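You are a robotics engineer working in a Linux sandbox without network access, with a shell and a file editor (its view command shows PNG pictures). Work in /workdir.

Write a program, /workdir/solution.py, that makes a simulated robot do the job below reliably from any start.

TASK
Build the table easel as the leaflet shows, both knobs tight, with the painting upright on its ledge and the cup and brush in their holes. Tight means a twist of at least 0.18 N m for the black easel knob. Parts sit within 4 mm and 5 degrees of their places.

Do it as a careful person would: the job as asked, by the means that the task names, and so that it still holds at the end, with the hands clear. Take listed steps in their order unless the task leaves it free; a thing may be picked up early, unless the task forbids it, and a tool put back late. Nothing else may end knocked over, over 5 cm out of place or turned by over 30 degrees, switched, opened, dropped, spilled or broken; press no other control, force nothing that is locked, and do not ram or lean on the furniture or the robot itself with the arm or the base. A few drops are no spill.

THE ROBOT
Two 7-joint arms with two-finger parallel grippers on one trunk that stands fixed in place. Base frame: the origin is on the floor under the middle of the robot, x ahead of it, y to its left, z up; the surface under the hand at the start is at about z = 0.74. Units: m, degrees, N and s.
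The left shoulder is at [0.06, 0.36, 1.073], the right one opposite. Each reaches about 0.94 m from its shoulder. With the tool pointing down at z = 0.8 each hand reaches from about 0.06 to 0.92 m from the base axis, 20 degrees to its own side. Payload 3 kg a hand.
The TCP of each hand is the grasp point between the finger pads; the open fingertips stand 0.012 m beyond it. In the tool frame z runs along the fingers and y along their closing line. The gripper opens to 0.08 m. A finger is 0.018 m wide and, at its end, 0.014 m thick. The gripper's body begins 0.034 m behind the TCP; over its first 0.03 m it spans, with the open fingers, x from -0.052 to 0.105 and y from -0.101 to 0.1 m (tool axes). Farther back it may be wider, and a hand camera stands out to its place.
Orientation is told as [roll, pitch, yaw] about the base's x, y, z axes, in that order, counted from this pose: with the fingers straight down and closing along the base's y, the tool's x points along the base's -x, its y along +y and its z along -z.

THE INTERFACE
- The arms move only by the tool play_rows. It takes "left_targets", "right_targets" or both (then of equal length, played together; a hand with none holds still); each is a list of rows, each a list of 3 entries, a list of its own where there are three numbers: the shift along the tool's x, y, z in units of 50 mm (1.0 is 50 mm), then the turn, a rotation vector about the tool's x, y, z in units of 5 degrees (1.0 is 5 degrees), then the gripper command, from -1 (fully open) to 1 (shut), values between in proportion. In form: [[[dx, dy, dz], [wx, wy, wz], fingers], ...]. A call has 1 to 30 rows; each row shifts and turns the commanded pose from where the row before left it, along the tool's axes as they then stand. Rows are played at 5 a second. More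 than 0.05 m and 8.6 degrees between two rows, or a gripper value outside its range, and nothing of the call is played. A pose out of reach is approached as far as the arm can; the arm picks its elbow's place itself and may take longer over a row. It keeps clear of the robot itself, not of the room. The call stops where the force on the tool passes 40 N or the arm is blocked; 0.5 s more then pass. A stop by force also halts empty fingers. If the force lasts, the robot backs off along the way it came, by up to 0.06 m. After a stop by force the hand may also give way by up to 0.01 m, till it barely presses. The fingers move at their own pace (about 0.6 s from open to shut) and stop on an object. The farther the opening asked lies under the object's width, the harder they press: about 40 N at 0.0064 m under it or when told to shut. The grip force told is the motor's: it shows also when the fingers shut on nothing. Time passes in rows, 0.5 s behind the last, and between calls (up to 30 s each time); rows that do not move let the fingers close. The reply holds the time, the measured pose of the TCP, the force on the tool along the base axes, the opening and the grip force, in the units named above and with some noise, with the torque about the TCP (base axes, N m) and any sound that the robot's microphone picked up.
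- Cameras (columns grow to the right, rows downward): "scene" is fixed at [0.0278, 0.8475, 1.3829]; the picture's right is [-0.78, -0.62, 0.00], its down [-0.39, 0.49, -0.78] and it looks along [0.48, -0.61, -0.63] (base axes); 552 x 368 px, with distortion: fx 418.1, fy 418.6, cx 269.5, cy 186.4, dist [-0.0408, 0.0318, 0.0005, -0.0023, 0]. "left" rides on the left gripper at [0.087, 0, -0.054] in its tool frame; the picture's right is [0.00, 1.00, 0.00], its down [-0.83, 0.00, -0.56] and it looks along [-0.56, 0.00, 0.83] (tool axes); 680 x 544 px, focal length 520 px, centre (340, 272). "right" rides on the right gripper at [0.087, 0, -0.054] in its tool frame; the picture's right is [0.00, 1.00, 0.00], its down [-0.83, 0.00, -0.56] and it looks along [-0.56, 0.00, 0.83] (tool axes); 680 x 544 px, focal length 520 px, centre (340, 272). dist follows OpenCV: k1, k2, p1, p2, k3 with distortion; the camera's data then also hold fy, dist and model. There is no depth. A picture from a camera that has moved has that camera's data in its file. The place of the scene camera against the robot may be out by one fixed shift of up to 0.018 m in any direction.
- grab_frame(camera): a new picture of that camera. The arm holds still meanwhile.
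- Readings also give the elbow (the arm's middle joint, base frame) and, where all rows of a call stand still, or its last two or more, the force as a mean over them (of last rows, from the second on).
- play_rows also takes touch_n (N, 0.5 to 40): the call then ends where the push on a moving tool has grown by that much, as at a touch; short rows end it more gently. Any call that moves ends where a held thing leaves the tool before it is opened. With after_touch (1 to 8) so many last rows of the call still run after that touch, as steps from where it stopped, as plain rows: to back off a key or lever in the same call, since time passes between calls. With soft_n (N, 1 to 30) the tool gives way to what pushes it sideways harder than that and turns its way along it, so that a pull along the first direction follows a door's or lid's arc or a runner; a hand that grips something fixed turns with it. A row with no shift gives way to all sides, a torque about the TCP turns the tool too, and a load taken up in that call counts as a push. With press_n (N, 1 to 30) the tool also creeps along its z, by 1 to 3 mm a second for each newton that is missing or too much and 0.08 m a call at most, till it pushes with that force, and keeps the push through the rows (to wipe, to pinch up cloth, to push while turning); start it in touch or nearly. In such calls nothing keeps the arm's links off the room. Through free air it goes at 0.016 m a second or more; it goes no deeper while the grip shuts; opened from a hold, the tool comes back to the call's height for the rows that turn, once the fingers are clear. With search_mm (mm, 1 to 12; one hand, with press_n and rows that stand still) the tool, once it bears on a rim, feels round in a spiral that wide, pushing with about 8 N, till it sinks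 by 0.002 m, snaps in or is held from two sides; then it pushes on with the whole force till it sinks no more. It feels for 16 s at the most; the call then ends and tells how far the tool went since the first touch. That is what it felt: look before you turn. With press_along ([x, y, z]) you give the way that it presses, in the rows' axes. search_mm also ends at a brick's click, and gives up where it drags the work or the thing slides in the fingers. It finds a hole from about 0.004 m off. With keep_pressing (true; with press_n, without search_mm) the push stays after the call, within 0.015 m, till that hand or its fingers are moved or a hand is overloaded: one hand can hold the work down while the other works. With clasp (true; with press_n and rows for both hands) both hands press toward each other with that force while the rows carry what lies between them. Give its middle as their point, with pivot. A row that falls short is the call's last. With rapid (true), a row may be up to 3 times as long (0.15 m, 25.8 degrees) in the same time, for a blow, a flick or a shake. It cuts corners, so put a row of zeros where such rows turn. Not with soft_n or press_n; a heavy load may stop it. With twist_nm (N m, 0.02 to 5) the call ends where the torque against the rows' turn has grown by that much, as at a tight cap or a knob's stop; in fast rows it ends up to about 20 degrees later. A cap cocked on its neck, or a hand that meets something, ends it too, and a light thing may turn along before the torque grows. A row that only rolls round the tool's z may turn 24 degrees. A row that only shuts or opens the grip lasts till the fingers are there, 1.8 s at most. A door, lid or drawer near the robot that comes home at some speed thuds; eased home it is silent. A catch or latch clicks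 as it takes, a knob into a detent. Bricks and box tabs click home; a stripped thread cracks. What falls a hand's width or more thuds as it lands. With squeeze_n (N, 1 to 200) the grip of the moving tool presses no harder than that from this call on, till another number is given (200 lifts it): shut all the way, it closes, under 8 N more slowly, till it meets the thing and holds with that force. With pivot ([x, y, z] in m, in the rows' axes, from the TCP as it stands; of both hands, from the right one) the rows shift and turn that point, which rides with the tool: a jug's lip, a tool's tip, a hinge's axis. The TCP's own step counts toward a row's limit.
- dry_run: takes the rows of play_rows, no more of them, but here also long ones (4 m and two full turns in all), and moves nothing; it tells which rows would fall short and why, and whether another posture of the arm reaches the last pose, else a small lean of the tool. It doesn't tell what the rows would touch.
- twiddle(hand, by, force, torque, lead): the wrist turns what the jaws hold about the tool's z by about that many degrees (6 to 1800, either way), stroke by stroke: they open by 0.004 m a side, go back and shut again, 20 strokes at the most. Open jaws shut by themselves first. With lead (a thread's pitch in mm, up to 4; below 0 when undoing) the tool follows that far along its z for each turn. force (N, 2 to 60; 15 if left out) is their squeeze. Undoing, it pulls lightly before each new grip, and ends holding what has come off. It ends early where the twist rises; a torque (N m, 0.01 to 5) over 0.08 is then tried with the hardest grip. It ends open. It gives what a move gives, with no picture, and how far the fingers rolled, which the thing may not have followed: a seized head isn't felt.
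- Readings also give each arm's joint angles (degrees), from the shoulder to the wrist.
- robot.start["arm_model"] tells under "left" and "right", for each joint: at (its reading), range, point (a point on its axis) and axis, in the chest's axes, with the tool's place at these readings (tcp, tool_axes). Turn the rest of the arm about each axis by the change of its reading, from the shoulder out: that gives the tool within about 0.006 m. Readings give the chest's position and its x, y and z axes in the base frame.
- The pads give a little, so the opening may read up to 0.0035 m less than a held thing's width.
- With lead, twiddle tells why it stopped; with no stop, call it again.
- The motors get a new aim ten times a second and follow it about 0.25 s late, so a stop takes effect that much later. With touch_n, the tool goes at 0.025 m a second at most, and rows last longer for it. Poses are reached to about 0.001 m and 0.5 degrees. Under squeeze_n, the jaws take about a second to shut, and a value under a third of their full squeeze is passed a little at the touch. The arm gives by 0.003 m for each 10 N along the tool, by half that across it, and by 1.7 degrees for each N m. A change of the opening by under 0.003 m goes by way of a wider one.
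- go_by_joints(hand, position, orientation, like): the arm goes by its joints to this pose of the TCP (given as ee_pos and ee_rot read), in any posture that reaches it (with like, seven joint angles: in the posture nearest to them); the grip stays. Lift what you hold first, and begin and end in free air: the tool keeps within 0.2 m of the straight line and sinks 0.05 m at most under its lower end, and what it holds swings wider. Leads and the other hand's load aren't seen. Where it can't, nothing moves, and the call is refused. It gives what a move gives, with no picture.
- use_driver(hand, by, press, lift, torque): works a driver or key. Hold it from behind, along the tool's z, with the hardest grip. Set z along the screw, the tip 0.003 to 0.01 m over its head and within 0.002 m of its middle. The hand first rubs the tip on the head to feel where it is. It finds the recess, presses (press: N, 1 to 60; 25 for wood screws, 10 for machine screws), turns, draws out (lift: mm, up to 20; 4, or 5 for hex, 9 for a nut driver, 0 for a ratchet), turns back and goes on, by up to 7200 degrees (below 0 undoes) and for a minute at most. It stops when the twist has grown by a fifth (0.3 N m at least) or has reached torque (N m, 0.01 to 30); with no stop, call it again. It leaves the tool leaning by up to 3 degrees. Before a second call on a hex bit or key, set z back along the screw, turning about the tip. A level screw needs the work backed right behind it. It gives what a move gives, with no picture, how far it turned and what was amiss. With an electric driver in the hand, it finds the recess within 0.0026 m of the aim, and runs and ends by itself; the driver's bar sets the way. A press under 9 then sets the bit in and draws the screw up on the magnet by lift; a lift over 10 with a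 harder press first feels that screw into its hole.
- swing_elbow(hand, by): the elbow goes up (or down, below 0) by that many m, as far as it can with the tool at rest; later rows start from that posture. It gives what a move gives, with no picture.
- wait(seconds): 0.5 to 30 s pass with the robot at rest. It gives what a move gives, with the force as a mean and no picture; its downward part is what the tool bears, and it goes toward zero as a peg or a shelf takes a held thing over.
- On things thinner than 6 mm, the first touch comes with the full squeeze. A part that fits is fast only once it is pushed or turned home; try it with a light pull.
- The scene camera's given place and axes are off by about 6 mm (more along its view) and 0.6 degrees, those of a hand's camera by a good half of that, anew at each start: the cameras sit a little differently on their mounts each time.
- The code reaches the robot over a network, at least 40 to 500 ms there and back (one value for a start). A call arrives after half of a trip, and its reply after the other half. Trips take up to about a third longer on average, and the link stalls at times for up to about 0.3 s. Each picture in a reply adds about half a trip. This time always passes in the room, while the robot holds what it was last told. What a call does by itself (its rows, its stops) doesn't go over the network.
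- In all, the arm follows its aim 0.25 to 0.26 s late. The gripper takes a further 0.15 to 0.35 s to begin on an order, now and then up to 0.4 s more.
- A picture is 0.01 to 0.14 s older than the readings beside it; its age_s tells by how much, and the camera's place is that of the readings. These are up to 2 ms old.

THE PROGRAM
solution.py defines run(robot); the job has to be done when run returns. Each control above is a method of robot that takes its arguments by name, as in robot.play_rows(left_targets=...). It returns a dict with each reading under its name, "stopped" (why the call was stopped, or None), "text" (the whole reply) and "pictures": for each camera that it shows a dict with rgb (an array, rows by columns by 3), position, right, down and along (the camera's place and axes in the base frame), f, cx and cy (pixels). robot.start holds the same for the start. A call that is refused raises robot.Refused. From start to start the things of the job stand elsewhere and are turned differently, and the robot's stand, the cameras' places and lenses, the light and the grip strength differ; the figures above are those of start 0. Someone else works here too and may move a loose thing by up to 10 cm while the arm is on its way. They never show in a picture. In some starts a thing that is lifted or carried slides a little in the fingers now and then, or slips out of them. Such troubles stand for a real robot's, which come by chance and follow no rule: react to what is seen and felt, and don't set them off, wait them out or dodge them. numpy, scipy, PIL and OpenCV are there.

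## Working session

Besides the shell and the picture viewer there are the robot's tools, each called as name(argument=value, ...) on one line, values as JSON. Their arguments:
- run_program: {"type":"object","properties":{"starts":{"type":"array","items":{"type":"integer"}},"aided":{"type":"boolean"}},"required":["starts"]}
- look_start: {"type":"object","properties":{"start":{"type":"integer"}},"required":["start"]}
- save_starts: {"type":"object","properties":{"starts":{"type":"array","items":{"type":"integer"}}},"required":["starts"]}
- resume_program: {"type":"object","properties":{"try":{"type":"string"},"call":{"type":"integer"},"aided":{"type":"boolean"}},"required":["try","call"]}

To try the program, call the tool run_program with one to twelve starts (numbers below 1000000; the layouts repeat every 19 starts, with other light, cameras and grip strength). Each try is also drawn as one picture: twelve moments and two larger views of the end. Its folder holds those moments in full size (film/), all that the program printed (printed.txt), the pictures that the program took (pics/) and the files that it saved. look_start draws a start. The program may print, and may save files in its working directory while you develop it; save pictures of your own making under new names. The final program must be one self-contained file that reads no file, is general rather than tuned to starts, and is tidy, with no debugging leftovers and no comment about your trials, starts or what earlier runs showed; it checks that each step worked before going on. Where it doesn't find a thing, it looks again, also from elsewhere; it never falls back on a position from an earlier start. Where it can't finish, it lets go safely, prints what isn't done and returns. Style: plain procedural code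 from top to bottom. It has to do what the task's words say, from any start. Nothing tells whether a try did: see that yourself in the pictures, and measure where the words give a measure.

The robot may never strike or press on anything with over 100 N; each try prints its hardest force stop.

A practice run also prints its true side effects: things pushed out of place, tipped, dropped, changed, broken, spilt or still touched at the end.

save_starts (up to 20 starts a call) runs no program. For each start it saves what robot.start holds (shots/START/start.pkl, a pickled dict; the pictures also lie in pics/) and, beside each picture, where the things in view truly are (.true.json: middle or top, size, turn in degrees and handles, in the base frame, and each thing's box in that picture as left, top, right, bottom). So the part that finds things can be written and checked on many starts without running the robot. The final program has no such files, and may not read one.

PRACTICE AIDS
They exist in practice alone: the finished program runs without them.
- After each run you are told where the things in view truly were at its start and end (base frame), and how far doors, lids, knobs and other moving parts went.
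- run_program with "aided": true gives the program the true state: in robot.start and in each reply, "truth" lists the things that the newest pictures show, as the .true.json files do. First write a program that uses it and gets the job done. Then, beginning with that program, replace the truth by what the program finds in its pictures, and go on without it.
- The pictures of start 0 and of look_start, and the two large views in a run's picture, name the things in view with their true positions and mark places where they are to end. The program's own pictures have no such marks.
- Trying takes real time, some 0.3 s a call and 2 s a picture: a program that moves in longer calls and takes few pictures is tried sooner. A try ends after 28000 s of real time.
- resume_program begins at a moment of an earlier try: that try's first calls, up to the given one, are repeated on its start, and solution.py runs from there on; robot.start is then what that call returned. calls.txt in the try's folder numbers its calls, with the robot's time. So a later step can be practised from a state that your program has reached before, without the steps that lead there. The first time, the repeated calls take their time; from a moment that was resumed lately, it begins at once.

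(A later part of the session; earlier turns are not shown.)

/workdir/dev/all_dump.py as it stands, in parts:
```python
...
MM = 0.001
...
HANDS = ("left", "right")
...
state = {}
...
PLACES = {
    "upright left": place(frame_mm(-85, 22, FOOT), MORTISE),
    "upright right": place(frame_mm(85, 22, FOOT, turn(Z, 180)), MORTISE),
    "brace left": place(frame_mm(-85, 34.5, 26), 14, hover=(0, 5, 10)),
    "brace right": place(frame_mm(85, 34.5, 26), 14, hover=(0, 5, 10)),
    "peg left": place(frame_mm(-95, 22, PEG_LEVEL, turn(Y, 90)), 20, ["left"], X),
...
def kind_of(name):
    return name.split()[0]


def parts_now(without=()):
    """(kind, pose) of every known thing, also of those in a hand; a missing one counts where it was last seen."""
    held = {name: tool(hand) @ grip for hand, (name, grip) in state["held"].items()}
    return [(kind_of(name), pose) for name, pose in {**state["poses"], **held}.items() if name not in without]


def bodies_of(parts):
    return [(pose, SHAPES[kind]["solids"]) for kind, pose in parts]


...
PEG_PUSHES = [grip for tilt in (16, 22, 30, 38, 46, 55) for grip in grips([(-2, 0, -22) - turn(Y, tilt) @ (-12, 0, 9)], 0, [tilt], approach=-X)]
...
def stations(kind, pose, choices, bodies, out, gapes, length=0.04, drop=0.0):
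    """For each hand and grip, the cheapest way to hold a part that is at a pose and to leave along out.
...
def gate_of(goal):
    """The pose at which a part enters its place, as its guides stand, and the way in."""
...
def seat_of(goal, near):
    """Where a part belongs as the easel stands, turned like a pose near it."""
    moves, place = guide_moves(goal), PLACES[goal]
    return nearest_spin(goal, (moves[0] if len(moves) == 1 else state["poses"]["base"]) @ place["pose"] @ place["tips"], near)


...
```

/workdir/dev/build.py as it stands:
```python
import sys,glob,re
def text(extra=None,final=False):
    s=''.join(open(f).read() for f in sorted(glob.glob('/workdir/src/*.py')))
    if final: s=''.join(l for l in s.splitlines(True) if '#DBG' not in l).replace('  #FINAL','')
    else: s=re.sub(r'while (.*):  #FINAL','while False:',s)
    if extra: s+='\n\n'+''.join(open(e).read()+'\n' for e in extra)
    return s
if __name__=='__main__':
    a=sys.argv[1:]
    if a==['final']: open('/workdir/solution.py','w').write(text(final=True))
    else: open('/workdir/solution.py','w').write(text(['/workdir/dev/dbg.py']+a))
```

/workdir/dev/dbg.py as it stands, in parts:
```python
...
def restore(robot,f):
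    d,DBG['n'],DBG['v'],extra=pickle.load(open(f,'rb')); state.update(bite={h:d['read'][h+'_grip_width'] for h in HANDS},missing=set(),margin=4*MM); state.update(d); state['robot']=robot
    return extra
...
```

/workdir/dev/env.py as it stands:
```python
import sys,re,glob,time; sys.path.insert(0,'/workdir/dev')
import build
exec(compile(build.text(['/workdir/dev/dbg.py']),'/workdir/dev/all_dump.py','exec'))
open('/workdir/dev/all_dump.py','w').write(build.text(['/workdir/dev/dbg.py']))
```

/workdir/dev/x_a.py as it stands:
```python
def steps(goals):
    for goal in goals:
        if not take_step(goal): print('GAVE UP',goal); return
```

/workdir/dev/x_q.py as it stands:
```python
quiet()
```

```bash
cd /workdir && cat src/10_geometry.py src/15_hand.py src/35_room.py
```

```text
"""Builds the table easel: finds the parts with the hand cameras, then follows the leaflet step by step."""
import itertools

import cv2
import numpy as np
from scipy.spatial import ConvexHull
from scipy.spatial.transform import Rotation

MM = 0.001
X, Y, Z = np.eye(3)
HANDS = ("left", "right")


# ---------------------------------------------------------------- frames

def turn(axis, degrees):
    return Rotation.from_rotvec(np.asarray(axis, float) * np.radians(degrees)).as_matrix()


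def frame(position=(0, 0, 0), rotation=None):
    pose = np.eye(4)
    pose[:3, 3] = position
    if rotation is not None:
        pose[:3, :3] = rotation
    return pose


def frame_mm(x, y, z, rotation=None):
    return frame(np.array([x, y, z]) * MM, rotation)


def inverse(pose):
    return frame(-pose[:3, :3].T @ pose[:3, 3], pose[:3, :3].T)


def apply(pose, points):
    return np.asarray(points) @ pose[:3, :3].T + pose[:3, 3]


def shifted(pose, by):
    return frame(pose[:3, 3] + by, pose[:3, :3])


def unit(vectors):
    return vectors / np.maximum(np.linalg.norm(vectors, axis=-1, keepdims=True), 1e-12)


def turn_between(first, second):
    """Rotation vector (base axes, radians) that takes the first pose's axes to the second's."""
    return Rotation.from_matrix(second[:3, :3] @ first[:3, :3].T).as_rotvec()


def gap(first, second):
    """Distance (m) and angle (degrees) between two poses."""
    return np.linalg.norm(first[:3, 3] - second[:3, 3]), np.degrees(np.linalg.norm(turn_between(first, second)))


def small_move(step):
    return frame(step[:3], Rotation.from_rotvec(step[3:]).as_matrix())


def align(source, target):
    """The shortest rotation that takes one direction to another."""
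    axis = np.cross(source, target)
    return turn(unit(axis), np.degrees(np.arctan2(np.linalg.norm(axis), source @ target)))


def yaw_of(direction):
    return np.degrees(np.arctan2(direction[1], direction[0]))


def wrap(degrees):
    return (degrees + 180) % 360 - 180


# ---------------------------------------------------------------- shapes (given in mm, kept in m)

def solid(corners, edges=None):
    corners = np.asarray(corners, float) * MM
    planes = np.unique(ConvexHull(corners).equations.round(7) + 0.0, axis=0)
    middle = (corners.min(0) + corners.max(0)) / 2
    return {"planes": planes, "corners": corners, "middle": middle,
            "radius": np.linalg.norm(corners - middle, axis=1).max(),
            "edges": [(corners[a], corners[b]) for a, b in edges or []]}


def prism(outline, axis, low, high, sharp=True):
    """A convex outline in the two other axes, drawn out along one axis."""
    n = len(outline)
    corners = [np.insert(np.array(point, float), axis, level) for level in (low, high) for point in outline]
    edges = [(i + k, (i + 1) % n + k) for i in range(n) for k in (0, n)] + [(i, i + n) for i in range(n)]
    return solid(corners, edges if sharp else None)


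def box(x0, x1, y0, y1, z0, z1, sharp=True):
    return prism([(x0, y0), (x1, y0), (x1, y1), (x0, y1)], 2, z0, z1, sharp)


def circle(radius, count):
    angles = np.arange(count) * 2 * np.pi / count
    return radius * np.column_stack([np.cos(angles), np.sin(angles)])


def cylinder(radius, z0, z1, x=0.0):
    return prism(circle(radius, 12) + (x, 0), 2, z0, z1, sharp=False)


def rectangle(x, y, z, width, depth):
    corners = [np.array([x + a * width / 2, y + b * depth / 2, z]) * MM for a, b in ((-1, -1), (1, -1), (1, 1), (-1, 1))]
    return [(corners[i], corners[(i + 1) % 4]) for i in range(4)]


def depth_in(piece, points):
    """Signed distance of points from a convex piece; negative inside."""
    return (points @ piece["planes"][:, :3].T + piece["planes"][:, 3]).max(-1)


def along_line(start, end, spacing):
    count = max(1, int(round(np.linalg.norm(end - start) / spacing)))
    return start + ((np.arange(count) + 0.5) / count)[:, None] * (end - start)


def skin_of(piece, spacing):
    """Points that cover the surface of a convex piece."""
    corners = piece["corners"]
    points = []
    for a, b, c in corners[ConvexHull(corners).simplices]:
        count = int(max(np.linalg.norm(b - a), np.linalg.norm(c - a), np.linalg.norm(c - b)) / spacing * 2) + 1
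        i, j = np.nonzero(np.add.outer(np.arange(count + 1), np.arange(count + 1)) <= count)
        points.append(a + np.outer(i / count, b - a) + np.outer(j / count, c - a))
    points = np.vstack([corners] + points)
    first = np.unique(np.round(points / spacing).astype(int), axis=0, return_index=True)[1]
    return points[np.union1d(first, np.arange(len(corners)))]


def shape(solids, lines=(), rings=(), rods=(), spacing=2.0):
    """A part's model: convex pieces, and points on the edges that a camera can see.

    rings are (centre, axis, radius); rods are (z0, z1, radius0, radius1, x) along the part's z.
    """
    spacing *= MM
    points, tangents = [np.zeros((0, 3))], [np.zeros((0, 3))]
    for start, end in [edge for piece in solids for edge in piece["edges"]]:
        run, tangent = along_line(start, end, spacing), unit(end - start)
        around = circle(0.2 * MM, 16) @ turn(Z, 7)[:2, :2] @ align(Z, tangent)[:, :2].T if tangent[2] > -0.99 else \
            circle(0.2 * MM, 16) @ turn(Z, 7)[:2, :2] @ np.eye(3)[:2]
        filled = np.min([depth_in(piece, run[:, None] + around) for piece in solids], axis=0) < 0
        run = run[~np.isin(filled.sum(1), (8, 16))]
        points.append(run)
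        tangents.append(np.tile(tangent, (len(run), 1)))
    for start, end in lines:
        points.append(along_line(start, end, min(spacing, 2 * MM)))
        tangents.append(np.tile(unit(end - start), (len(points[-1]), 1)))
    for centre, axis, radius in rings:
        spokes = circle(1, max(12, int(2 * np.pi * radius / 1.5))) @ align(Z, axis)[:, :2].T
        points.append((np.array(centre) + radius * spokes) * MM)
        tangents.append(np.cross(axis, spokes))
    flanks = [along_line(np.array([x, 0, z0, r0]) * MM, np.array([x, 0, z1, r1]) * MM, 1.5 * MM) for z0, z1, r0, r1, x in rods]
    corners = np.vstack([piece["corners"] for piece in solids])
    return {"solids": solids, "points": np.vstack(points), "tangents": np.vstack(tangents),
            "flanks": np.vstack([np.zeros((0, 4))] + flanks), "corners": corners,
            "middle": (corners.min(0) + corners.max(0)) / 2,
            "skin": np.vstack([skin_of(piece, 6 * MM) for piece in solids])}



# ---------------------------------------------------------------- the robot's own shape (tool frame) and reach

DOWN = np.diag([-1.0, 1.0, -1.0])
FINGER = [box(-9, 9, 0, 14, -14, 12), prism([(1, -14), (14, -14), (26, -30), (26, -36), (1, -36)], 0, -10.5, 10.5)]
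PALM = [prism([(-20, -34), (20, -34), (31, -75), (31, -105), (-31, -105), (-31, -75)], 1, -102, 102),
        box(-52, -20, -16, 16, -90, -45),
        prism([(28, -98), (80, -60), (99, -50), (112, -72), (95, -90), (28, -114)], 1, -17, 17),
        cylinder(46, -215, -105)]
FINGER_SKIN = np.vstack([skin_of(piece, 5 * MM) for piece in FINGER])
PALM_SKIN = np.vstack([skin_of(piece, 9 * MM) for piece in PALM])
LINK = [cylinder(65, -40, 400)]
LINK_RADIUS = 0.062
ARM_SPACING = np.r_[0.205, 0.195, [0.18] * 19]
EASY_POSTURE = np.array([0, -10, 0, 110, 0, 70, -45.0])
COMFORT = [(-110, -75, -70, 34, -100, 0, -360), (110, 100, 70, 170, 100, 180, 360)]

state = {}


def finger_poses(width):
    return [frame(rotation=turn(Z, angle)) @ frame((0, width / 2, 0)) for angle in (0, 180)]


def arm_chain(hand, angles):
    """For rows of joint angles: a point on each joint's axis, the axes, and the tool's poses."""
    model = state["arm"][hand]
    rotation, shift = np.tile(np.eye(3), (len(angles), 1, 1)), np.zeros((len(angles), 3))
    points, axes = [], []
    for joint in range(7):
        points.append(rotation @ model["point"][joint] + shift)
        axes.append(rotation @ model["axis"][joint])
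        step = Rotation.from_rotvec(axes[-1] * np.radians(angles[:, joint] - model["at"][joint])[:, None]).as_matrix()
        rotation, shift = step @ rotation, np.einsum("nij,nj->ni", step, shift - points[-1]) + points[-1]
    poses = np.tile(np.eye(4), (len(angles), 1, 1))
    poses[:, :3, :3], poses[:, :3, 3] = rotation, shift
    return np.stack(points, 1), np.stack(axes, 1), poses @ model["tool"]


def wrist_roll(hand, poses):
    """The tool's spin about the vertical, counted within the wrist's range, and the last joint's angle for it."""
    quaternion = Rotation.from_matrix(poses[..., :3, :3] @ DOWN).as_quat()
    spin = np.degrees(2 * np.arctan2(quaternion[..., 2], quaternion[..., 3]))
    bearing = yaw_of((poses[..., :3, 3] - state["arm"][hand]["point"][0]).T)
    side = 1 if hand == "left" else -1
    roll = wrap(side * (spin - bearing) - EASY_POSTURE[6]) + EASY_POSTURE[6]
    return bearing + side * roll, roll


def postures(hand, poses):
    """For tool poses: the joints' points, how many degrees the joints have to spare (below zero: out of reach), and their angles."""
    low, high = state["arm"][hand]["range"].T
    angles = np.tile(EASY_POSTURE, (len(poses), 1))
    angles[:, 6] = wrist_roll(hand, poses)[1]
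    for round_number in range(24):
        points, axes, tools = arm_chain(hand, angles)
        twist = Rotation.from_matrix(poses[:, :3, :3] @ tools[:, :3, :3].transpose(0, 2, 1)).as_rotvec()
        miss = np.hstack([poses[:, :3, 3] - tools[:, :3, 3], 0.3 * twist])
        rates = np.concatenate([np.cross(axes, tools[:, None, :3, 3] - points), 0.3 * axes], axis=2)
        pull = np.radians(EASY_POSTURE - angles) * (1, 1, 1, 1, 1, 1, 0) * (0.3 if round_number < 16 else 0)
        wanted = miss - np.einsum("njk,nj->nk", rates, pull)
        normal = rates.transpose(0, 2, 1) @ rates + 4e-4 * np.eye(6)
        change = pull + (rates @ np.linalg.solve(normal, wanted[..., None]))[..., 0]
        angles = angles + np.degrees(change / np.maximum(1, np.abs(change).max(1, keepdims=True) / 0.35))
    spare = np.minimum(angles - np.maximum(low, COMFORT[0]), np.minimum(high, COMFORT[1]) - angles).min(1)
    return points, np.where(np.linalg.norm(miss, axis=1) < MM, spare, -90), angles


def spine_points(points, poses):
    """Points along the arm from its shoulder to the TCP, from the joints' points and the tool's poses."""
    knots = [points[:, 0], points[:, 3], points[:, 4], poses[:, :3, 3] - 0.21 * poses[:, :3, 2], poses[:, :3, 3]]
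    runs = [a + share * (b - a) for a, b, count in zip(knots, knots[1:], (5, 9, 2, 4)) for share in np.arange(count) / count]
    return np.stack(runs + knots[-1:], 1)


def parked(hand):
    return frame((0.34, 0.68 if hand == "left" else -0.68, 1.2), DOWN)


# ---------------------------------------------------------------- keeping clear

def kind_of(name):
    return name.split()[0]


def parts_now(without=()):
    """(kind, pose) of every known thing, also of those in a hand; a missing one counts where it was last seen."""
    held = {name: tool(hand) @ grip for hand, (name, grip) in state["held"].items()}
    return [(kind_of(name), pose) for name, pose in {**state["poses"], **held}.items() if name not in without]


def bodies_of(parts):
    return [(pose, SHAPES[kind]["solids"]) for kind, pose in parts]


def hand_bodies(pose, width):
    return [(pose, PALM)] + [(pose @ finger, FINGER) for finger in finger_poses(width)]


def arm_bodies(hand):
    points = arm_chain(hand, joints(hand)[None])[0][0]
    links = [(frame(points[a], align(Z, unit(points[b] - points[a]))), LINK) for a, b in ((1, 3), (3, 4))]
    return links + hand_bodies(tool(hand), opening(hand))


def spine_now(hand):
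    return spine_points(arm_chain(hand, joints(hand)[None])[0], tool(hand)[None])[0]


def spine_parked(hand):
    return spine_points(postures(hand, parked(hand)[None])[0], parked(hand)[None])[0]


def other(hand):
    return HANDS[1 - HANDS.index(hand)]


def distances(bodies, points, limit, table=True):
    """How far each point is from the table and the (pose, pieces) bodies, up to limit."""
    flat = points.reshape(-1, 3)
    columns = np.ascontiguousarray(flat.T)
    nearest = np.minimum(columns[2] - state["table"] * table, limit)
    for pose, pieces in bodies:
        corners = apply(pose, np.vstack([piece["corners"] for piece in pieces]))
        low, high = corners.min(0) - limit, corners.max(0) + limit
        near = np.nonzero(columns[2] < high[2])[0]
        for axis in (1, 0, 2):
            values = columns[axis, near]
            near = near[(values > low[axis]) & (values < high[axis])]
        if len(near):
            local = apply(inverse(pose), flat[near]).T
            for piece in pieces:
                sides = piece["planes"][:, :3] @ local + piece["planes"][:, 3:]
                away = sides.max(0)
                if len(sides) == 6:
                    away = np.minimum(away, 0) + np.sqrt((np.maximum(sides, 0) ** 2).sum(0))
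                nearest[near] = np.minimum(nearest[near], away)
    return nearest.reshape(points.shape[:-1])


def carried(poses, points):
    return points @ poses[:, :3, :3].transpose(0, 2, 1) + poses[:, None, :3, 3]


def finger_points(width):
    return np.vstack([apply(finger, FINGER_SKIN) for finger in finger_poses(width)])


def finger_room(poses, width, bodies, limit=0.012):
    return distances(bodies, carried(poses, finger_points(width)), limit).min(1)


def palm_room(poses, bodies, limit=0.012):
    return distances(bodies, carried(poses, PALM_SKIN), limit + state["margin"]).min(1) - state["margin"]


def arm_room(hand, poses, bodies, mate, limit=0.012, passing=False):
    """Spare room of the arm's links at each tool pose, from bodies, from the other arm's spine and from the joints' limits.

    Less is asked for in passing than where the hand has to work.
    """
    reserve, slack = (3, 0.02) if passing else (28, 0)
    points, spare, _ = postures(hand, poses)
    spine = spine_points(points, poses)
    room = distances(bodies, spine[:, 5:17], limit + LINK_RADIUS).min(1) - LINK_RADIUS
    apart = (np.linalg.norm(spine[:, 5:, None] - mate, axis=-1) - ARM_SPACING).min((1, 2)) + slack
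    return np.min([room, 0.014 * (spare / reserve - 1 / 7), apart / 3], axis=0)


def room_along(hand, poses, limit=0.012, loaded=True):
    """Spare room of the whole arm and its load at each pose of a path."""
    poses = np.array(poses)
    load = state["held"].get(hand)
    bodies = bodies_of(parts_now(load[:1] if load else ()))
    mate = arm_bodies(other(hand))
    room = np.min([finger_room(poses, opening(hand), bodies, limit), palm_room(poses, bodies, limit),
                   distances(mate, carried(poses, PALM_SKIN[::3]), limit + 0.02, False).min(1) - 0.02,
                   arm_room(hand, poses, bodies, spine_now(other(hand)), limit, True)], axis=0)
    if load and loaded:
        skin = apply(load[1], SHAPES[kind_of(load[0])]["skin"])
        room = np.minimum(room, distances(bodies + mate, carried(poses, skin), limit).min(1))
    return room
```

```bash
cd /workdir && cat src/30_fit.py src/32_colour.py src/50_find.py
```

```text
# ---------------------------------------------------------------- fitting a model to pictures

LIGHT_STEPS = 15


def given_pose(picture):
    axes = np.column_stack([picture["right"], picture["down"], picture["along"]])
    return frame(picture["position"], Rotation.from_matrix(axes).as_matrix())


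def blank_view(hand, pose, width, mate):
    """The view of a hand's camera at a tool pose; mate is the other arm's bodies."""
    picture = state["lens"][hand]
    return {"hand": hand, "given": pose @ state["bracket"][hand], "tool": pose, "f": picture["f"],
            "centre": np.array([picture["cx"], picture["cy"]]) - 0.5, "size": np.shape(picture["rgb"])[1::-1], "opening": width,
            "screens": [(pose @ finger, FINGER, 1.5 * MM) for finger in finger_poses(width)] + [(*body, 3 * MM) for body in mate]}


def tool_pose(reply, hand):
    angles = Rotation.from_euler("xyz", reply[hand + "_ee_rot"], degrees=True).as_matrix()
    return frame(reply[hand + "_ee_pos"], angles @ DOWN)


def camera_of(view):
    return view["given"] @ state["mount"][view["hand"]]


def project(view, points):
    local = apply(inverse(camera_of(view)), points)
    return local[..., :2] / np.maximum(local[..., 2:], 1e-4) * view["f"] + view["centre"], local


def in_picture(view, pixels, local, border=3):
    return (local[..., 2] > 0.02) & (pixels > border).all(-1) & (pixels + border < view["size"]).all(-1)


def hidden(eye, points, bodies):
    """Which points are hidden from the eye by (pose, pieces, growth) bodies."""
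    blocked = np.zeros(len(points), bool)
    for pose, pieces, growth in bodies:
        back = inverse(pose)
        start = apply(back, eye)
        rays = apply(back, points) - start
        length = np.linalg.norm(rays, axis=1)
        for piece in pieces:
            offset = piece["middle"] - start
            near = offset @ offset - (rays @ offset / length) ** 2 < (piece["radius"] + abs(growth)) ** 2
            near = np.nonzero(near & ~blocked)[0]
            if len(near):
                normals = piece["planes"][:, :3]
                rate = rays[near] @ normals.T
                cross = (growth - normals @ start - piece["planes"][:, 3]) / np.where(rate == 0, 1e-12, rate)
                enter = np.maximum(np.where(rate < 0, cross, 0).max(1), 0)
                blocked[near] = enter < np.minimum(np.where(rate >= 0, cross, 1).min(1), 1)
    return blocked


def visible_edges(view, parts, others):
    """Edge points and tangents (base frame) of (kind, pose) parts that this view shows."""
    eye = camera_of(view)[:3, 3]
    points, tangents, spacing = [], [], []
    for kind, pose in parts:
        model = SHAPES[kind]
        points.append(apply(pose, model["points"]))
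        tangents.append(model["tangents"] @ pose[:3, :3].T)
        if len(model["flanks"]):
            local = apply(inverse(pose), eye)
            facing = unit(local * (1, 1, 0))
            axis, radius = model["flanks"][:, :3], model["flanks"][:, 3:]
            sine = np.minimum(radius / max(np.hypot(*local[:2]), 1e-6), 1)
            for side in (-1, 1):
                spoke = sine * facing + side * np.sqrt(1 - sine ** 2) * np.cross(Z, facing)
                points.append(apply(pose, axis + radius * spoke)[sine[:, 0] < 0.9])
                tangents.append(np.tile(pose[:3, 2], (len(points[-1]), 1)))
    points, tangents = np.vstack(points), np.vstack(tangents)
    keep = in_picture(view, *project(view, points)) & (np.abs((unit(points - eye) * tangents).sum(1)) < 0.985)
    points, tangents = points[keep], tangents[keep]
    bodies = [(pose, SHAPES[kind]["solids"], -0.15 * MM) for kind, pose in list(parts) + list(others)]
    keep = ~hidden(eye, points, bodies + view["screens"])
    return points[keep], tangents[keep]


def edge_courses(view, points, tangents):
    """For edge points: pixel, direction in the picture, pixels moved across the edge per metre, and weight."""
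    pixels, local = project(view, points)
    ahead = project(view, points + tangents * 0.5 * MM)[0] - pixels
    across = unit(ahead)[:, ::-1] * (1, -1)
    gain = np.column_stack([across, -(across * local[:, :2]).sum(1) / local[:, 2]]) * (view["f"] / local[:, 2:])
    return pixels, unit(ahead), gain @ camera_of(view)[:3, :3].T, np.minimum(1, np.linalg.norm(ahead, axis=1))


def light_of(rgb):
    """A picture's light, on the scale on which blur spreads an edge evenly to both sides."""
    return (LIGHT_STEPS * cv2.GaussianBlur((rgb + np.float32(10)) ** 1.5, (0, 0), 0.7)).astype(np.uint16)


def steepness(tones):
    slope = tones[:, 2:] - tones[:, :-2]
    grey = slope.mean(-1, keepdims=True)
    return np.sqrt(grey[..., 0] ** 2 + 3 * ((slope - grey) ** 2).sum(-1))


def edge_profiles(view, pixels, along, reach):
    """The light across each edge point at half-pixel steps."""
    across = along[:, ::-1] * (1, -1)
    steps = np.arange(-2 * reach - 1, 2 * reach + 2) / 2
    light = 0
    for offset in (-1.5, 0, 1.5):
        grid = (pixels[:, None] + steps[:, None] * across[:, None] + offset * along[:, None]).astype(np.float32)
        light = light + cv2.remap(view["light"], grid, None, cv2.INTER_LINEAR, borderMode=cv2.BORDER_REPLICATE) / np.float32(3 * LIGHT_STEPS)
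    return light


def edge_peaks(light):
    """Sub-pixel places and strengths of the steps in each profile."""
    slope, contrast = steepness(light), steepness(np.cbrt(light))[:, 1:-1]
    left, middle, right = slope[:, :-2], slope[:, 1:-1], slope[:, 2:]
    is_peak = (middle >= left) & (middle > right) & (contrast > 0.07)
    fine = 0.5 * (left - right) / np.minimum(left - 2 * middle + right, -1e-6)
    places = (np.arange(middle.shape[1]) - (middle.shape[1] - 1) / 2 + np.clip(fine, -1, 1)) / 2
    return places, np.where(is_peak, contrast ** 2 / (contrast ** 2 + 0.25 ** 2), 0)


def twist_rates(points, gain, pivot):
    local, gain = apply(inverse(pivot), points), gain @ pivot[:3, :3]
    return np.hstack([gain, np.cross(local, gain)])


def best_start(contrast, rates, weight, spread):
    """Searches the whole prior for the move that puts the edge points on the most contrast."""
    rng = np.random.default_rng(0)
    pick = rng.permutation(len(rates))[:350]
    score = (contrast[pick] / (contrast[pick] + 0.4) * weight[pick, None]).astype(np.float32)
    rates, middle = rates[pick], (contrast.shape[1] - 1) / 2
    steps = np.vstack([np.zeros(6), rng.normal(size=(2500, 6)) * spread])
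    for blur in (4.0, 2.5, 1.5, 1.0, 0.7):
        soft = cv2.GaussianBlur(score, (0, 0), sigmaX=blur, sigmaY=0.01)
        soft[:, [0, -1]] = 0
        index = np.clip(steps @ rates.T * 2 + middle + 0.5, 0, 2 * middle).astype(int)
        value = soft[np.arange(len(pick)), index].sum(1) / weight[pick].sum() - 0.004 * ((steps / spread) ** 2).sum(1)
        best = steps[np.argsort(-value)[:40]]
        scatter = np.linalg.inv(rates.T @ rates / len(pick) / (0.35 * blur) ** 2 + np.diag(4 / spread ** 2))
        steps = np.vstack([best, np.repeat(best, 25, 0) + rng.normal(size=(1000, 6)) @ np.linalg.cholesky(scatter).T])
    return best[0]


def spread_of(shift_mm, turn_degrees):
    return np.r_[np.ones(3) * shift_mm * MM, np.radians(np.ones(3) * turn_degrees)]


def fit(parts, views, pivot, spread, others=(), calibrate=False, search=True, play=False):
    """Moves rigidly joined (kind, pose) parts until their edges lie on those in the views.

    spread is how far they may be off, along and about the pivot's axes. With calibrate the cameras' mounts are fitted too.
    With play each view may be a little off by itself, most of all in depth: rounded edges make a thing look small.
    Returns the move (base frame) and the share of edge points that match.
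    """
    step, views = np.zeros(6), [dict(view) for view in views]
    hands = [hand for hand in HANDS if calibrate and any(view["hand"] == hand for view in views)]
    middle = np.mean([apply(pose, SHAPES[kind]["middle"]) for kind, pose in parts], axis=0)
    rays = [middle - camera_of(view)[:3, 3] for view in views if play]
    sights, slips = [frame(middle, align(Z, unit(ray))) for ray in rays], np.zeros((len(rays), 6))
    prior = np.concatenate([spread] + [spread_of(4, 0.5)] * len(hands) + [spread_of([0.6, 0.6, 20 * np.linalg.norm(ray)], 0.2) for ray in rays])
    stages = [None] * search + [8.0, 5.0, 3.0] * calibrate + [4.0] * play + [2.0, 1.2, 0.8]
    for scale in stages:
        move = pivot @ small_move(step) @ inverse(pivot)
        placed = [(kind, move @ pose) for kind, pose in parts]
        reach = 36 if scale is None else int(2.5 * scale + 3)
        light, rates, weight = [], [], []
        for index, view in enumerate(views):
            points, tangents = visible_edges(view, placed, others)
            if len(points):
                pixels, along, gain, share = edge_courses(view, points, tangents)
                mounts = [-twist_rates(points, gain, camera_of(view)) * (hand == view["hand"]) for hand in hands]
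                light.append(edge_profiles(view, pixels, along, reach))
                plays = [twist_rates(points, gain, sight) * (k == index) for k, sight in enumerate(sights)]
                rates.append(np.hstack([twist_rates(points, gain, shifted(pivot, pivot[:3, :3] @ step[:3]))] + mounts + plays))
                weight.append(share)
        if sum(map(len, weight)) < 12:
            return np.eye(4), 0.0
        light, rates, weight = np.vstack(light), np.vstack(rates), np.concatenate(weight)
        if scale is None:
            step = best_start(steepness(np.cbrt(light)), rates[:, :6], weight, spread)
            continue
        places, strength = edge_peaks(light)
        mounts = [np.r_[state["mount"][hand][:3, 3], turn_between(np.eye(4), state["mount"][hand])] for hand in hands]
        so_far, change = np.concatenate([step, *mounts, *slips]), np.zeros(len(prior))
        for _ in range(8):
            miss = places - (rates @ change)[:, None]
            match = strength * np.exp(-0.5 * (miss / scale) ** 2)
            chosen = np.arange(len(miss)), match.argmax(1)
            trust = match[chosen] * weight / max(1.0, 0.5 * scale) ** 2 * min(1.0, 300 / weight.sum()) ** 0.5
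            normal = rates.T @ (rates * trust[:, None]) + np.diag(prior ** -2)
            change = np.linalg.solve(normal, rates.T @ (trust * places[chosen]) - so_far / prior ** 2)
        step = np.r_[step[:3] + change[:3], (Rotation.from_rotvec(change[3:6]) * Rotation.from_rotvec(step[3:])).as_rotvec()]
        for hand, extra in zip(hands, change[6:].reshape(-1, 6)):
            state["mount"][hand] = state["mount"][hand] @ small_move(extra)
        for view, sight, slip, extra in zip(views, sights, slips, change[6:].reshape(-1, 6)):
            view["given"] = sight @ small_move(-extra) @ inverse(sight) @ view["given"]
            slip += extra
    return pivot @ small_move(step) @ inverse(pivot), (weight * (match[chosen] > 0.2)).sum() / weight.sum()



# ---------------------------------------------------------------- colours and maps

# Red over green, blue over green and lightness (logarithms), each counted from the table's colour, and their spreads.
COLOURS = {
    "table": ((0, 0, -0.1), (0.035, 0.035, 0.45)),
    "grey": ((0.11, 0.12, -0.28), (0.045, 0.04, 0.22)),
    "black": ((0.13, 0.10, -0.95), (0.07, 0.06, 0.3)),
    "pale": ((0.33, -0.26, 0.0), (0.09, 0.09, 0.35)),
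    "dark": ((0.42, -0.08, -0.62), (0.09, 0.08, 0.3)),
    "red": ((1.05, 0.0, -0.45), (0.25, 0.12, 0.35)),
    "teal": ((-0.6, 0.1, -0.65), (0.3, 0.1, 0.5)),
    "purple": ((0.6, 0.8, -0.6), (0.25, 0.27, 0.35)),
    "white": ((0.12, 0.07, 0.35), (0.05, 0.06, 0.18)),
    "paint": ((0.2, -0.85, -0.15), (0.4, 0.28, 0.35)),
}
CELL = 2 * MM
MAP_CORNER = np.array([0.16, -0.70])
MAP_SIZE = (820, 430)


def colour_shares(view):
    """For each colour, how surely each pixel has it (0 to 255)."""
    if "shares" not in view:
        logs = np.log(cv2.GaussianBlur(view["rgb"].astype(np.float32), (0, 0), 0.8) + 5)
        tints = np.dstack([logs[..., 0] - logs[..., 1], logs[..., 2] - logs[..., 1], logs.mean(-1)])
        sample = tints[::6, ::6].reshape(-1, 3)
        sample = sample[(sample[:, 2] > 3.9) & (sample[:, 1] - sample[:, 0] > -0.3)]
        greenness = -sample[:, :2].sum(1)
        table = np.median(sample[greenness > np.percentile(greenness, 90)], axis=0)
        for _ in range(4):
            table = np.median(sample[np.linalg.norm(sample[:, :2] - table[:2], axis=1) < 0.06], axis=0)
        tints -= table
        odds = {name: np.exp(-0.5 * (((tints - np.float32(mean)) / np.float32(spread)) ** 2).sum(-1)) for name, (mean, spread) in COLOURS.items()}
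        total = sum(odds.values()) + 2e-4
        shares = {name: value / total for name, value in odds.items()}
        dimmer = cv2.morphologyEx(cv2.GaussianBlur(tints[..., 2], (0, 0), 1.5), cv2.MORPH_BLACKHAT, np.ones((61, 61), np.uint8))
        shares["dim"] = (shares["grey"] + shares["black"]) * np.clip(dimmer / 0.45, 0, 1)
        view["shares"] = {name: (255 * share).astype(np.uint8) for name, share in shares.items()}
    return view["shares"]


def open_pixels(view):
    """Which pixels are not covered by the hand's own fingers."""
    free = np.ones(view["rgb"].shape[:2], np.uint8)
    for pose, pieces, _ in view["screens"][:2]:
        outline = cv2.convexHull(project(view, apply(pose, np.vstack([piece["corners"] for piece in pieces])))[0].astype(np.int32))
        cv2.fillConvexPoly(free, outline, 0)
        cv2.polylines(free, [outline], True, 0, 60)
    return free


def colour_map(views, colours, height):
    """A plan of one level: the share of the views that see one of the colours there (rows: x, columns: y)."""
    total, count = np.zeros((2, *MAP_SIZE[::-1]), np.float32)
    for view in views:
        pixels, local = project(view, np.array([(*MAP_CORNER + CELL * np.array(step), height) for step in ((0, 1), (1, 0), (0, 0))]))
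        lens = np.array([[view["f"], 0, view["centre"][0]], [0, view["f"], view["centre"][1]], [0, 0, 1]])
        warp = lens @ (local - np.array([[1], [1], [0]]) * local[2]).T
        ahead = warp[2, 0] * np.arange(MAP_SIZE[0]) + warp[2, 1] * np.arange(MAP_SIZE[1])[:, None] + warp[2, 2] > 0
        flat = lambda layer: cv2.warpPerspective(layer, warp, MAP_SIZE, flags=cv2.INTER_LINEAR | cv2.WARP_INVERSE_MAP) * ahead
        free = open_pixels(view)
        total += flat(sum(colour_shares(view)[name] for name in colours) * free)
        count += flat(255 * free)
    return total / np.maximum(count, 128)


# ---------------------------------------------------------------- finding things

def rest(colours, rotation=None, level=0.5, turns=2, body=None, loose=(0.5, 0.5), support=6, tries=1):
    """How a kind of thing lies about: its colours, its attitude, the share of its height at which it is matched,
    how many ways round its outline looks the same, how many of its pieces count, and how far it may be tipped."""
    return {"colours": colours.split(), "rotation": np.eye(3) if rotation is None else rotation, "level": level,
            "turns": turns, "body": body, "loose": loose, "support": support * MM, "tries": tries}


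RESTS = {
    "base": [rest("pale", level=0.9, support=0, loose=(0.05, 0.05))],
    "small_tray": [rest("grey black red", level=0.3, support=0, turns=4, body=1, loose=(0.1, 0.1))],
    "long_tray": [rest("grey black dark pale", level=0.3, support=0, turns=4, body=1, loose=(0.1, 0.1))],
    "leaflet": [rest("white pale dark black grey", level=0, support=0, body=1, tries=10)],
    "ledge": [rest("dark", level=0.4, support=9, loose=(4, 2))],
    "rail": [rest("dark", level=0.8, support=8, turns=1, loose=(12, 2))],
    "upright": [rest("pale", turn(Y, -90), level=0.9, support=12, body=4)],
    "slat": [rest("pale", level=0.7, turns=1)],
    "painting": [rest("paint white", tries=3)],
    "brace": [rest("dark", body=1)],
    "peg": [rest("red", turn(Y, 90), body=1)],
    "brush": [rest("purple", level=0.4, turns=0, loose=(1, 1))],
    "cup": [rest("teal", level=0.7, support=4, turns=0, loose=(3, 3))],
    "knob": [rest(colour, level=0.7, support=4, turns=0, loose=(10, 10), tries=8) for colour in ("dim", "black")],
}

# The attitudes in which a part comes to rest after a fall.
FALLEN = {
    "upright": [np.eye(3)] + [turn(Y, -90) @ turn(Z, angle) for angle in (0, 90, 180, 270)],
    "brace": [turn(Y, 90), turn(Y, -90)],
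    "peg": [turn(Y, 90), np.eye(3)],
    "ledge": [turn(X, angle) for angle in (0, -90, 90, 180)],
    "slat": [turn(X, 90)],
    "rail": [np.eye(3), turn(X, 90)],
    "knob": [turn(X, angle) for angle in (0, 90, 180)],
    "painting": [turn(X, 90), turn(X, -90)],
    "brush": [turn(Y, 90)],
    "cup": [turn(X, angle) for angle in (0, 90, 180)],
}


def to_cells(points):
    return (points[..., :2] - MAP_CORNER)[..., ::-1] / CELL


def outline_mask(points, size, offset=(0, 0)):
    mask = np.zeros(size, np.uint8)
    cv2.fillConvexPoly(mask, cv2.convexHull(np.round(16 * (points + offset)).astype(np.int32)), 1, shift=4)
    return mask


def table_top(views):
    """Which cells of the map are table."""
    green = (colour_map(views, ["table"], state["table"]) > 0.9).astype(np.uint8)
    green = cv2.morphologyEx(green, cv2.MORPH_OPEN, np.ones((7, 7), np.uint8))
    patches = cv2.findContours(green, cv2.RETR_EXTERNAL, cv2.CHAIN_APPROX_SIMPLE)[0]
    patches = [patch for patch in patches if cv2.contourArea(patch) > 1500]
    return outline_mask(cv2.boxPoints(cv2.minAreaRect(np.vstack(patches))), green.shape)


def guesses(kind, lying, views, allowed):
    """The best matches of a thing's outline with the map of its colours, as (score, pose)."""
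    corners = SHAPES[kind]["corners"] @ lying["rotation"].T
    body = np.vstack([piece["corners"] for piece in SHAPES[kind]["solids"][:lying["body"]]]) @ lying["rotation"].T
    middle = (body.min(0) + body.max(0)) / 2 * (1, 1, 0) + corners[:, 2].min() * Z
    floor = state["table"] + lying["support"]
    plan = colour_map(views, lying["colours"], floor + lying["level"] * np.ptp(corners[:, 2]))
    rows, columns = np.nonzero(allowed)
    radius = int(np.linalg.norm((body - middle)[:, :2], axis=1).max() / CELL) + 7
    yaws = [0] if lying["turns"] == 0 else np.arange(0, 180, np.clip(200 / radius, 3, 12))
    top, left = max(0, rows.min() - 10), max(0, columns.min() - 10)
    plan = (plan * allowed)[top:rows.max() + 10, left:columns.max() + 10]
    best, best_yaw = np.full_like(plan, -1), np.zeros_like(plan)
    for yaw in yaws:
        inside = outline_mask(((body - middle) @ turn(Z, yaw).T)[:, 1::-1] / CELL, (2 * radius + 1,) * 2, (radius, radius))
        around = cv2.dilate(inside, cv2.getStructuringElement(cv2.MORPH_ELLIPSE, (11, 11))) - cv2.dilate(inside, np.ones((3, 3), np.uint8))
        score = cv2.filter2D(plan, -1, (inside / inside.sum() - 0.8 * around / around.sum()).astype(np.float32), borderType=cv2.BORDER_CONSTANT)
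        best_yaw[score > best] = yaw
        best = np.maximum(best, score)
    found = []
    for _ in range(lying["tries"]):
        row, column = np.unravel_index(best.argmax(), best.shape)
        pose = frame((*MAP_CORNER + CELL * np.array([row + top, column + left]), floor), turn(Z, float(best_yaw[row, column])))
        for quarter in range(max(1, lying["turns"])):
            found.append((best[row, column], pose @ frame(rotation=turn(Z, 360 * quarter / max(1, lying["turns"]))) @ frame(-middle, lying["rotation"])))
        cv2.circle(best, (int(column), int(row)), max(12, radius // 6), -1, -1)
    return found


def pivot_of(kind, pose):
    """The middle of a thing, with the axes turned about the vertical as the thing is."""
    flat = [axis for axis in pose[:3, :3].T if abs(axis[2]) < 0.75]
    extent = np.ptp(SHAPES[kind]["corners"] @ pose[:3, :3].T @ np.array(flat).T, axis=0)
    return frame(apply(pose, SHAPES[kind]["middle"]), turn(Z, yaw_of(flat[extent.argmax()])))


def refined(kind, pose, views, spread, others, play=False):
    move, quality = fit([(kind, pose)], views, pivot_of(kind, pose), spread, others, play=play)
    return move @ pose, quality


def free_cells(without, supports):
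    """The table's cells that no known thing covers, other than these kinds of supports."""
    allowed = state["top"].copy()
    for kind, pose in parts_now(without):
        if not kind.endswith(supports):
            allowed[outline_mask(to_cells(apply(pose, SHAPES[kind]["corners"])), allowed.shape) > 0] = 0
    return allowed


def flower_share(pose, views):
    """How much more paint the views show on the painting's front than on its back."""
    points = apply(pose, np.array([(x, 0, z) for x in np.linspace(-45, 45, 7) for z in np.linspace(30, 140, 7)]) * MM)
    balance = 0.0
    for view in views:
        pixels, local = project(view, points)
        pixels = pixels[in_picture(view, pixels, local)].astype(int)
        facing = unit(points.mean(0) - camera_of(view)[:3, 3]) @ pose[:3, 1]
        balance += facing * colour_shares(view)["paint"][pixels[:, 1], pixels[:, 0]].sum(dtype=float)
    return balance


def search(name, views, within=None, fallen=False):
    """Looks for a thing on the table, or within an outline; returns its pose and how well it matches."""
    kind = kind_of(name)
    without = [name, *state["missing"]] + [part for part in state["poses"] if name == "base" and part in PLACES]
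    others = [part for part in parts_now(without) if "tray" not in part[0]]
    allowed = free_cells(without, ("tray",) * (RESTS[kind][0]["support"] > 0) + ("base",) * fallen)
    if within is not None:
        allowed &= outline_mask(to_cells(within), allowed.shape)
    lyings = RESTS[kind] + [{**lying, "rotation": rotation, "support": support, "loose": (8, 8), "turns": 2, "tries": 2}
                            for lying in RESTS[kind] for rotation in FALLEN.get(kind, []) * fallen for support in (4 * MM, 18 * MM)]
    results = [(0.0, None)]
    holder = [(0.5, state["poses"]["small_tray"] @ PAINTING_HOLDER @ frame(rotation=turn(Z, angle))) for angle in (0, 180) if kind == "painting"]
    for lying in lyings if allowed.any() else []:
        spread = spread_of([3, 3, 4 if lying["support"] else 0.5], [*lying["loose"], 2.5])
        for score, pose in guesses(kind, lying, views, allowed) + holder * (lying is lyings[0]):
            if score > 0.1 and (kind != "painting" or flower_share(pose, views) >= 0):
                pose, quality = refined(kind, pose, views, spread, others)
                results.append((quality * score ** 0.5, pose))
                print("   ", name, round(float(score), 2), round(quality, 2), p6(pose)) if DBG.get("verbose") else 0  #DBG
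    value, pose = max(results, key=lambda result: result[0])
    return pose, value
```

```bash
cd /workdir/dev && export OMP_NUM_THREADS=1 OPENBLAS_NUM_THREADS=1 && cat > t_pp.py <<'E'
from env import *
import glob
for d in sorted(glob.glob('/workdir/runs/044_*')):
    cs=sorted(glob.glob(d+'/c*.pkl'))
    restore(None,cs[-1])
    P=state['poses']; state['held']={}; state['margin']=4*MM
    for g in PLACES:
        k=kind_of(g)
        if g not in P:
            c=[n for n in P if kind_of(n)==k and n not in PLACES]
            if c: del P[c[0]]
            P[g]=P['base']@PLACES[g]['pose']
    out=[]
    for goal in ('peg left','peg right'):
        t=time.time()
        seat, way = seat_of(goal, P[goal]), gate_of(goal)[1]
        found = stations("peg", seat, PEG_PUSHES, bodies_of(parts_now([goal])), -way, [0], 0.02)
        (cost, at, _, _), hand = min(((row, hand) for hand in HANDS for row in found[hand]), key=lambda option: option[0][0])
        out.append('%s %.1f tilt %s (%.1fs)'%(hand,cost,None if at is None else round(np.degrees(np.arccos(-at[2,2]))),time.time()-t))
    print(d[-11:],*out)
E
python3 t_pp.py; cat t_sv.py; time python3 t_sv.py 044_start22 2>&1 | tail -22
```

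```text
044_start19 left 0.5 tilt 30 (0.1s) left 0.5 tilt 36 (0.1s)
044_start22 left 0.5 tilt 30 (0.1s) right 0.6 tilt 33 (0.2s)
044_start23 left 0.5 tilt 30 (0.1s) right 0.5 tilt 31 (0.1s)
044_start24 right 0.5 tilt 37 (0.2s) left 0.5 tilt 30 (0.2s)
044_start25 left 0.5 tilt 30 (0.1s) right 0.6 tilt 31 (0.2s)
044_start28 left 0.5 tilt 30 (0.1s) left 0.6 tilt 36 (0.1s)
044_start29 left 0.6 tilt 37 (0.1s) right 0.6 tilt 37 (0.2s)
044_start30 left 0.5 tilt 30 (0.1s) right 0.6 tilt 31 (0.1s)
044_start31 left 0.5 tilt 30 (0.1s) left 0.5 tilt 36 (0.2s)
from env import *
import resource,cProfile,pstats
run=sys.argv[1]; i=int(run.split('start')[1])
print('import',time.process_time(),resource.getrusage(0).ru_maxrss//1000)
use_start(i); vs=[loadv(f) for f in sorted(glob.glob(f'../runs/{run}/v*.pkl'))[:16]]
def f():
    views=vs[:8]; state['top']=table_top(views)
    for name in KIT:
        boxed = kind_of(name) in ("slat", "painting", "brace", "peg", "brush")
        DBG['verbose']=name in sys.argv[2:]
        pose, value = search(name, views, apply(state["poses"]["small_tray"], SHAPES["small_tray"]["corners"]) if boxed else None)
        state["poses"][name] = pose; print(name,'%.2f'%value,end='; ')
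        if name == "base": calibrate(views)
    print('search',time.process_time(),resource.getrusage(0).ru_maxrss//1000)
    calibrate(vs)
    for name in KIT[1:]:
        kind = kind_of(name)
        state["poses"][name], _ = refined(kind, state["poses"][name], vs, spread_of(2, [*RESTS[kind][0]["loose"], 1.5]), parts_now([name]))
if 'prof' in sys.argv: cProfile.run('f()','/tmp/p'); pstats.Stats('/tmp/p').sort_stats('tottime').print_stats(12)
else: f()
print('end',time.process_time(),resource.getrusage(0).ru_maxrss//1000,time.time()-DBG['t0'])
import 1.082008766 94
base 0.50;     mounts [ 0.62 -2.52  0.22  0.08  0.15 -0.17] [-2.5  -4.71 -6.93  0.17 -0.42 -0.17] [549.69 237.43 740.     0.     0.   -84.24]
small_tray 0.64; long_tray 0.85; leaflet 0.42; ledge 0.88; rail 0.80; upright 1 0.86; upright 2 0.72; slat 1 0.74; slat 2 0.66; slat 3 0.71; painting 0.62; brace 1 0.71; brace 2 0.69; peg 1 0.75; peg 2 0.73; brush 0.78; cup 0.73; knob 1 0.89; knob 2 0.87; search 13.335013422 229
    mounts [ 1.45 -2.09  1.08 -0.03  0.12 -0.04] [-3.33 -1.1  -7.13  0.36 -0.28 -0.23] [548.07 236.64 739.99   0.    -0.   -84.31]
end 17.081905871 245 16.03714942932129Traceback (most recent call last):
  File "/workdir/dev/t_pp.py", line 5, in <module>
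    restore(None,cs[-1])
                 ~~^^^^
IndexError: list index out of range

real	0m17.178s
user	0m17.024s
sys	0m0.113s
```

```bash
cd /workdir && python3 dev/build.py dev/x_a.py dev/x_q.py && python3 -m pyflakes solution.py 2>/dev/null | head; grep -h "done cup" runs/044*/dev.txt; df -h /workdir | tail -1; du -sh runs
```

```text
== call 1438 done cup placed t=2505 cpu=246 real=2745 rss=290
== call 1344 done cup placed t=2207 cpu=186 real=2342 rss=243
== call 1096 done cup placed t=2173 cpu=160 real=2159 rss=271
== call 1317 done cup placed t=2056 cpu=193 real=2203 rss=268
== call 1391 done cup placed t=2578 cpu=201 real=2745 rss=262
== call 1322 done cup placed t=2388 cpu=186 real=2554 rss=273
/dev/vda        252G  7.9G   74G  10% /
6.3G	runs
```

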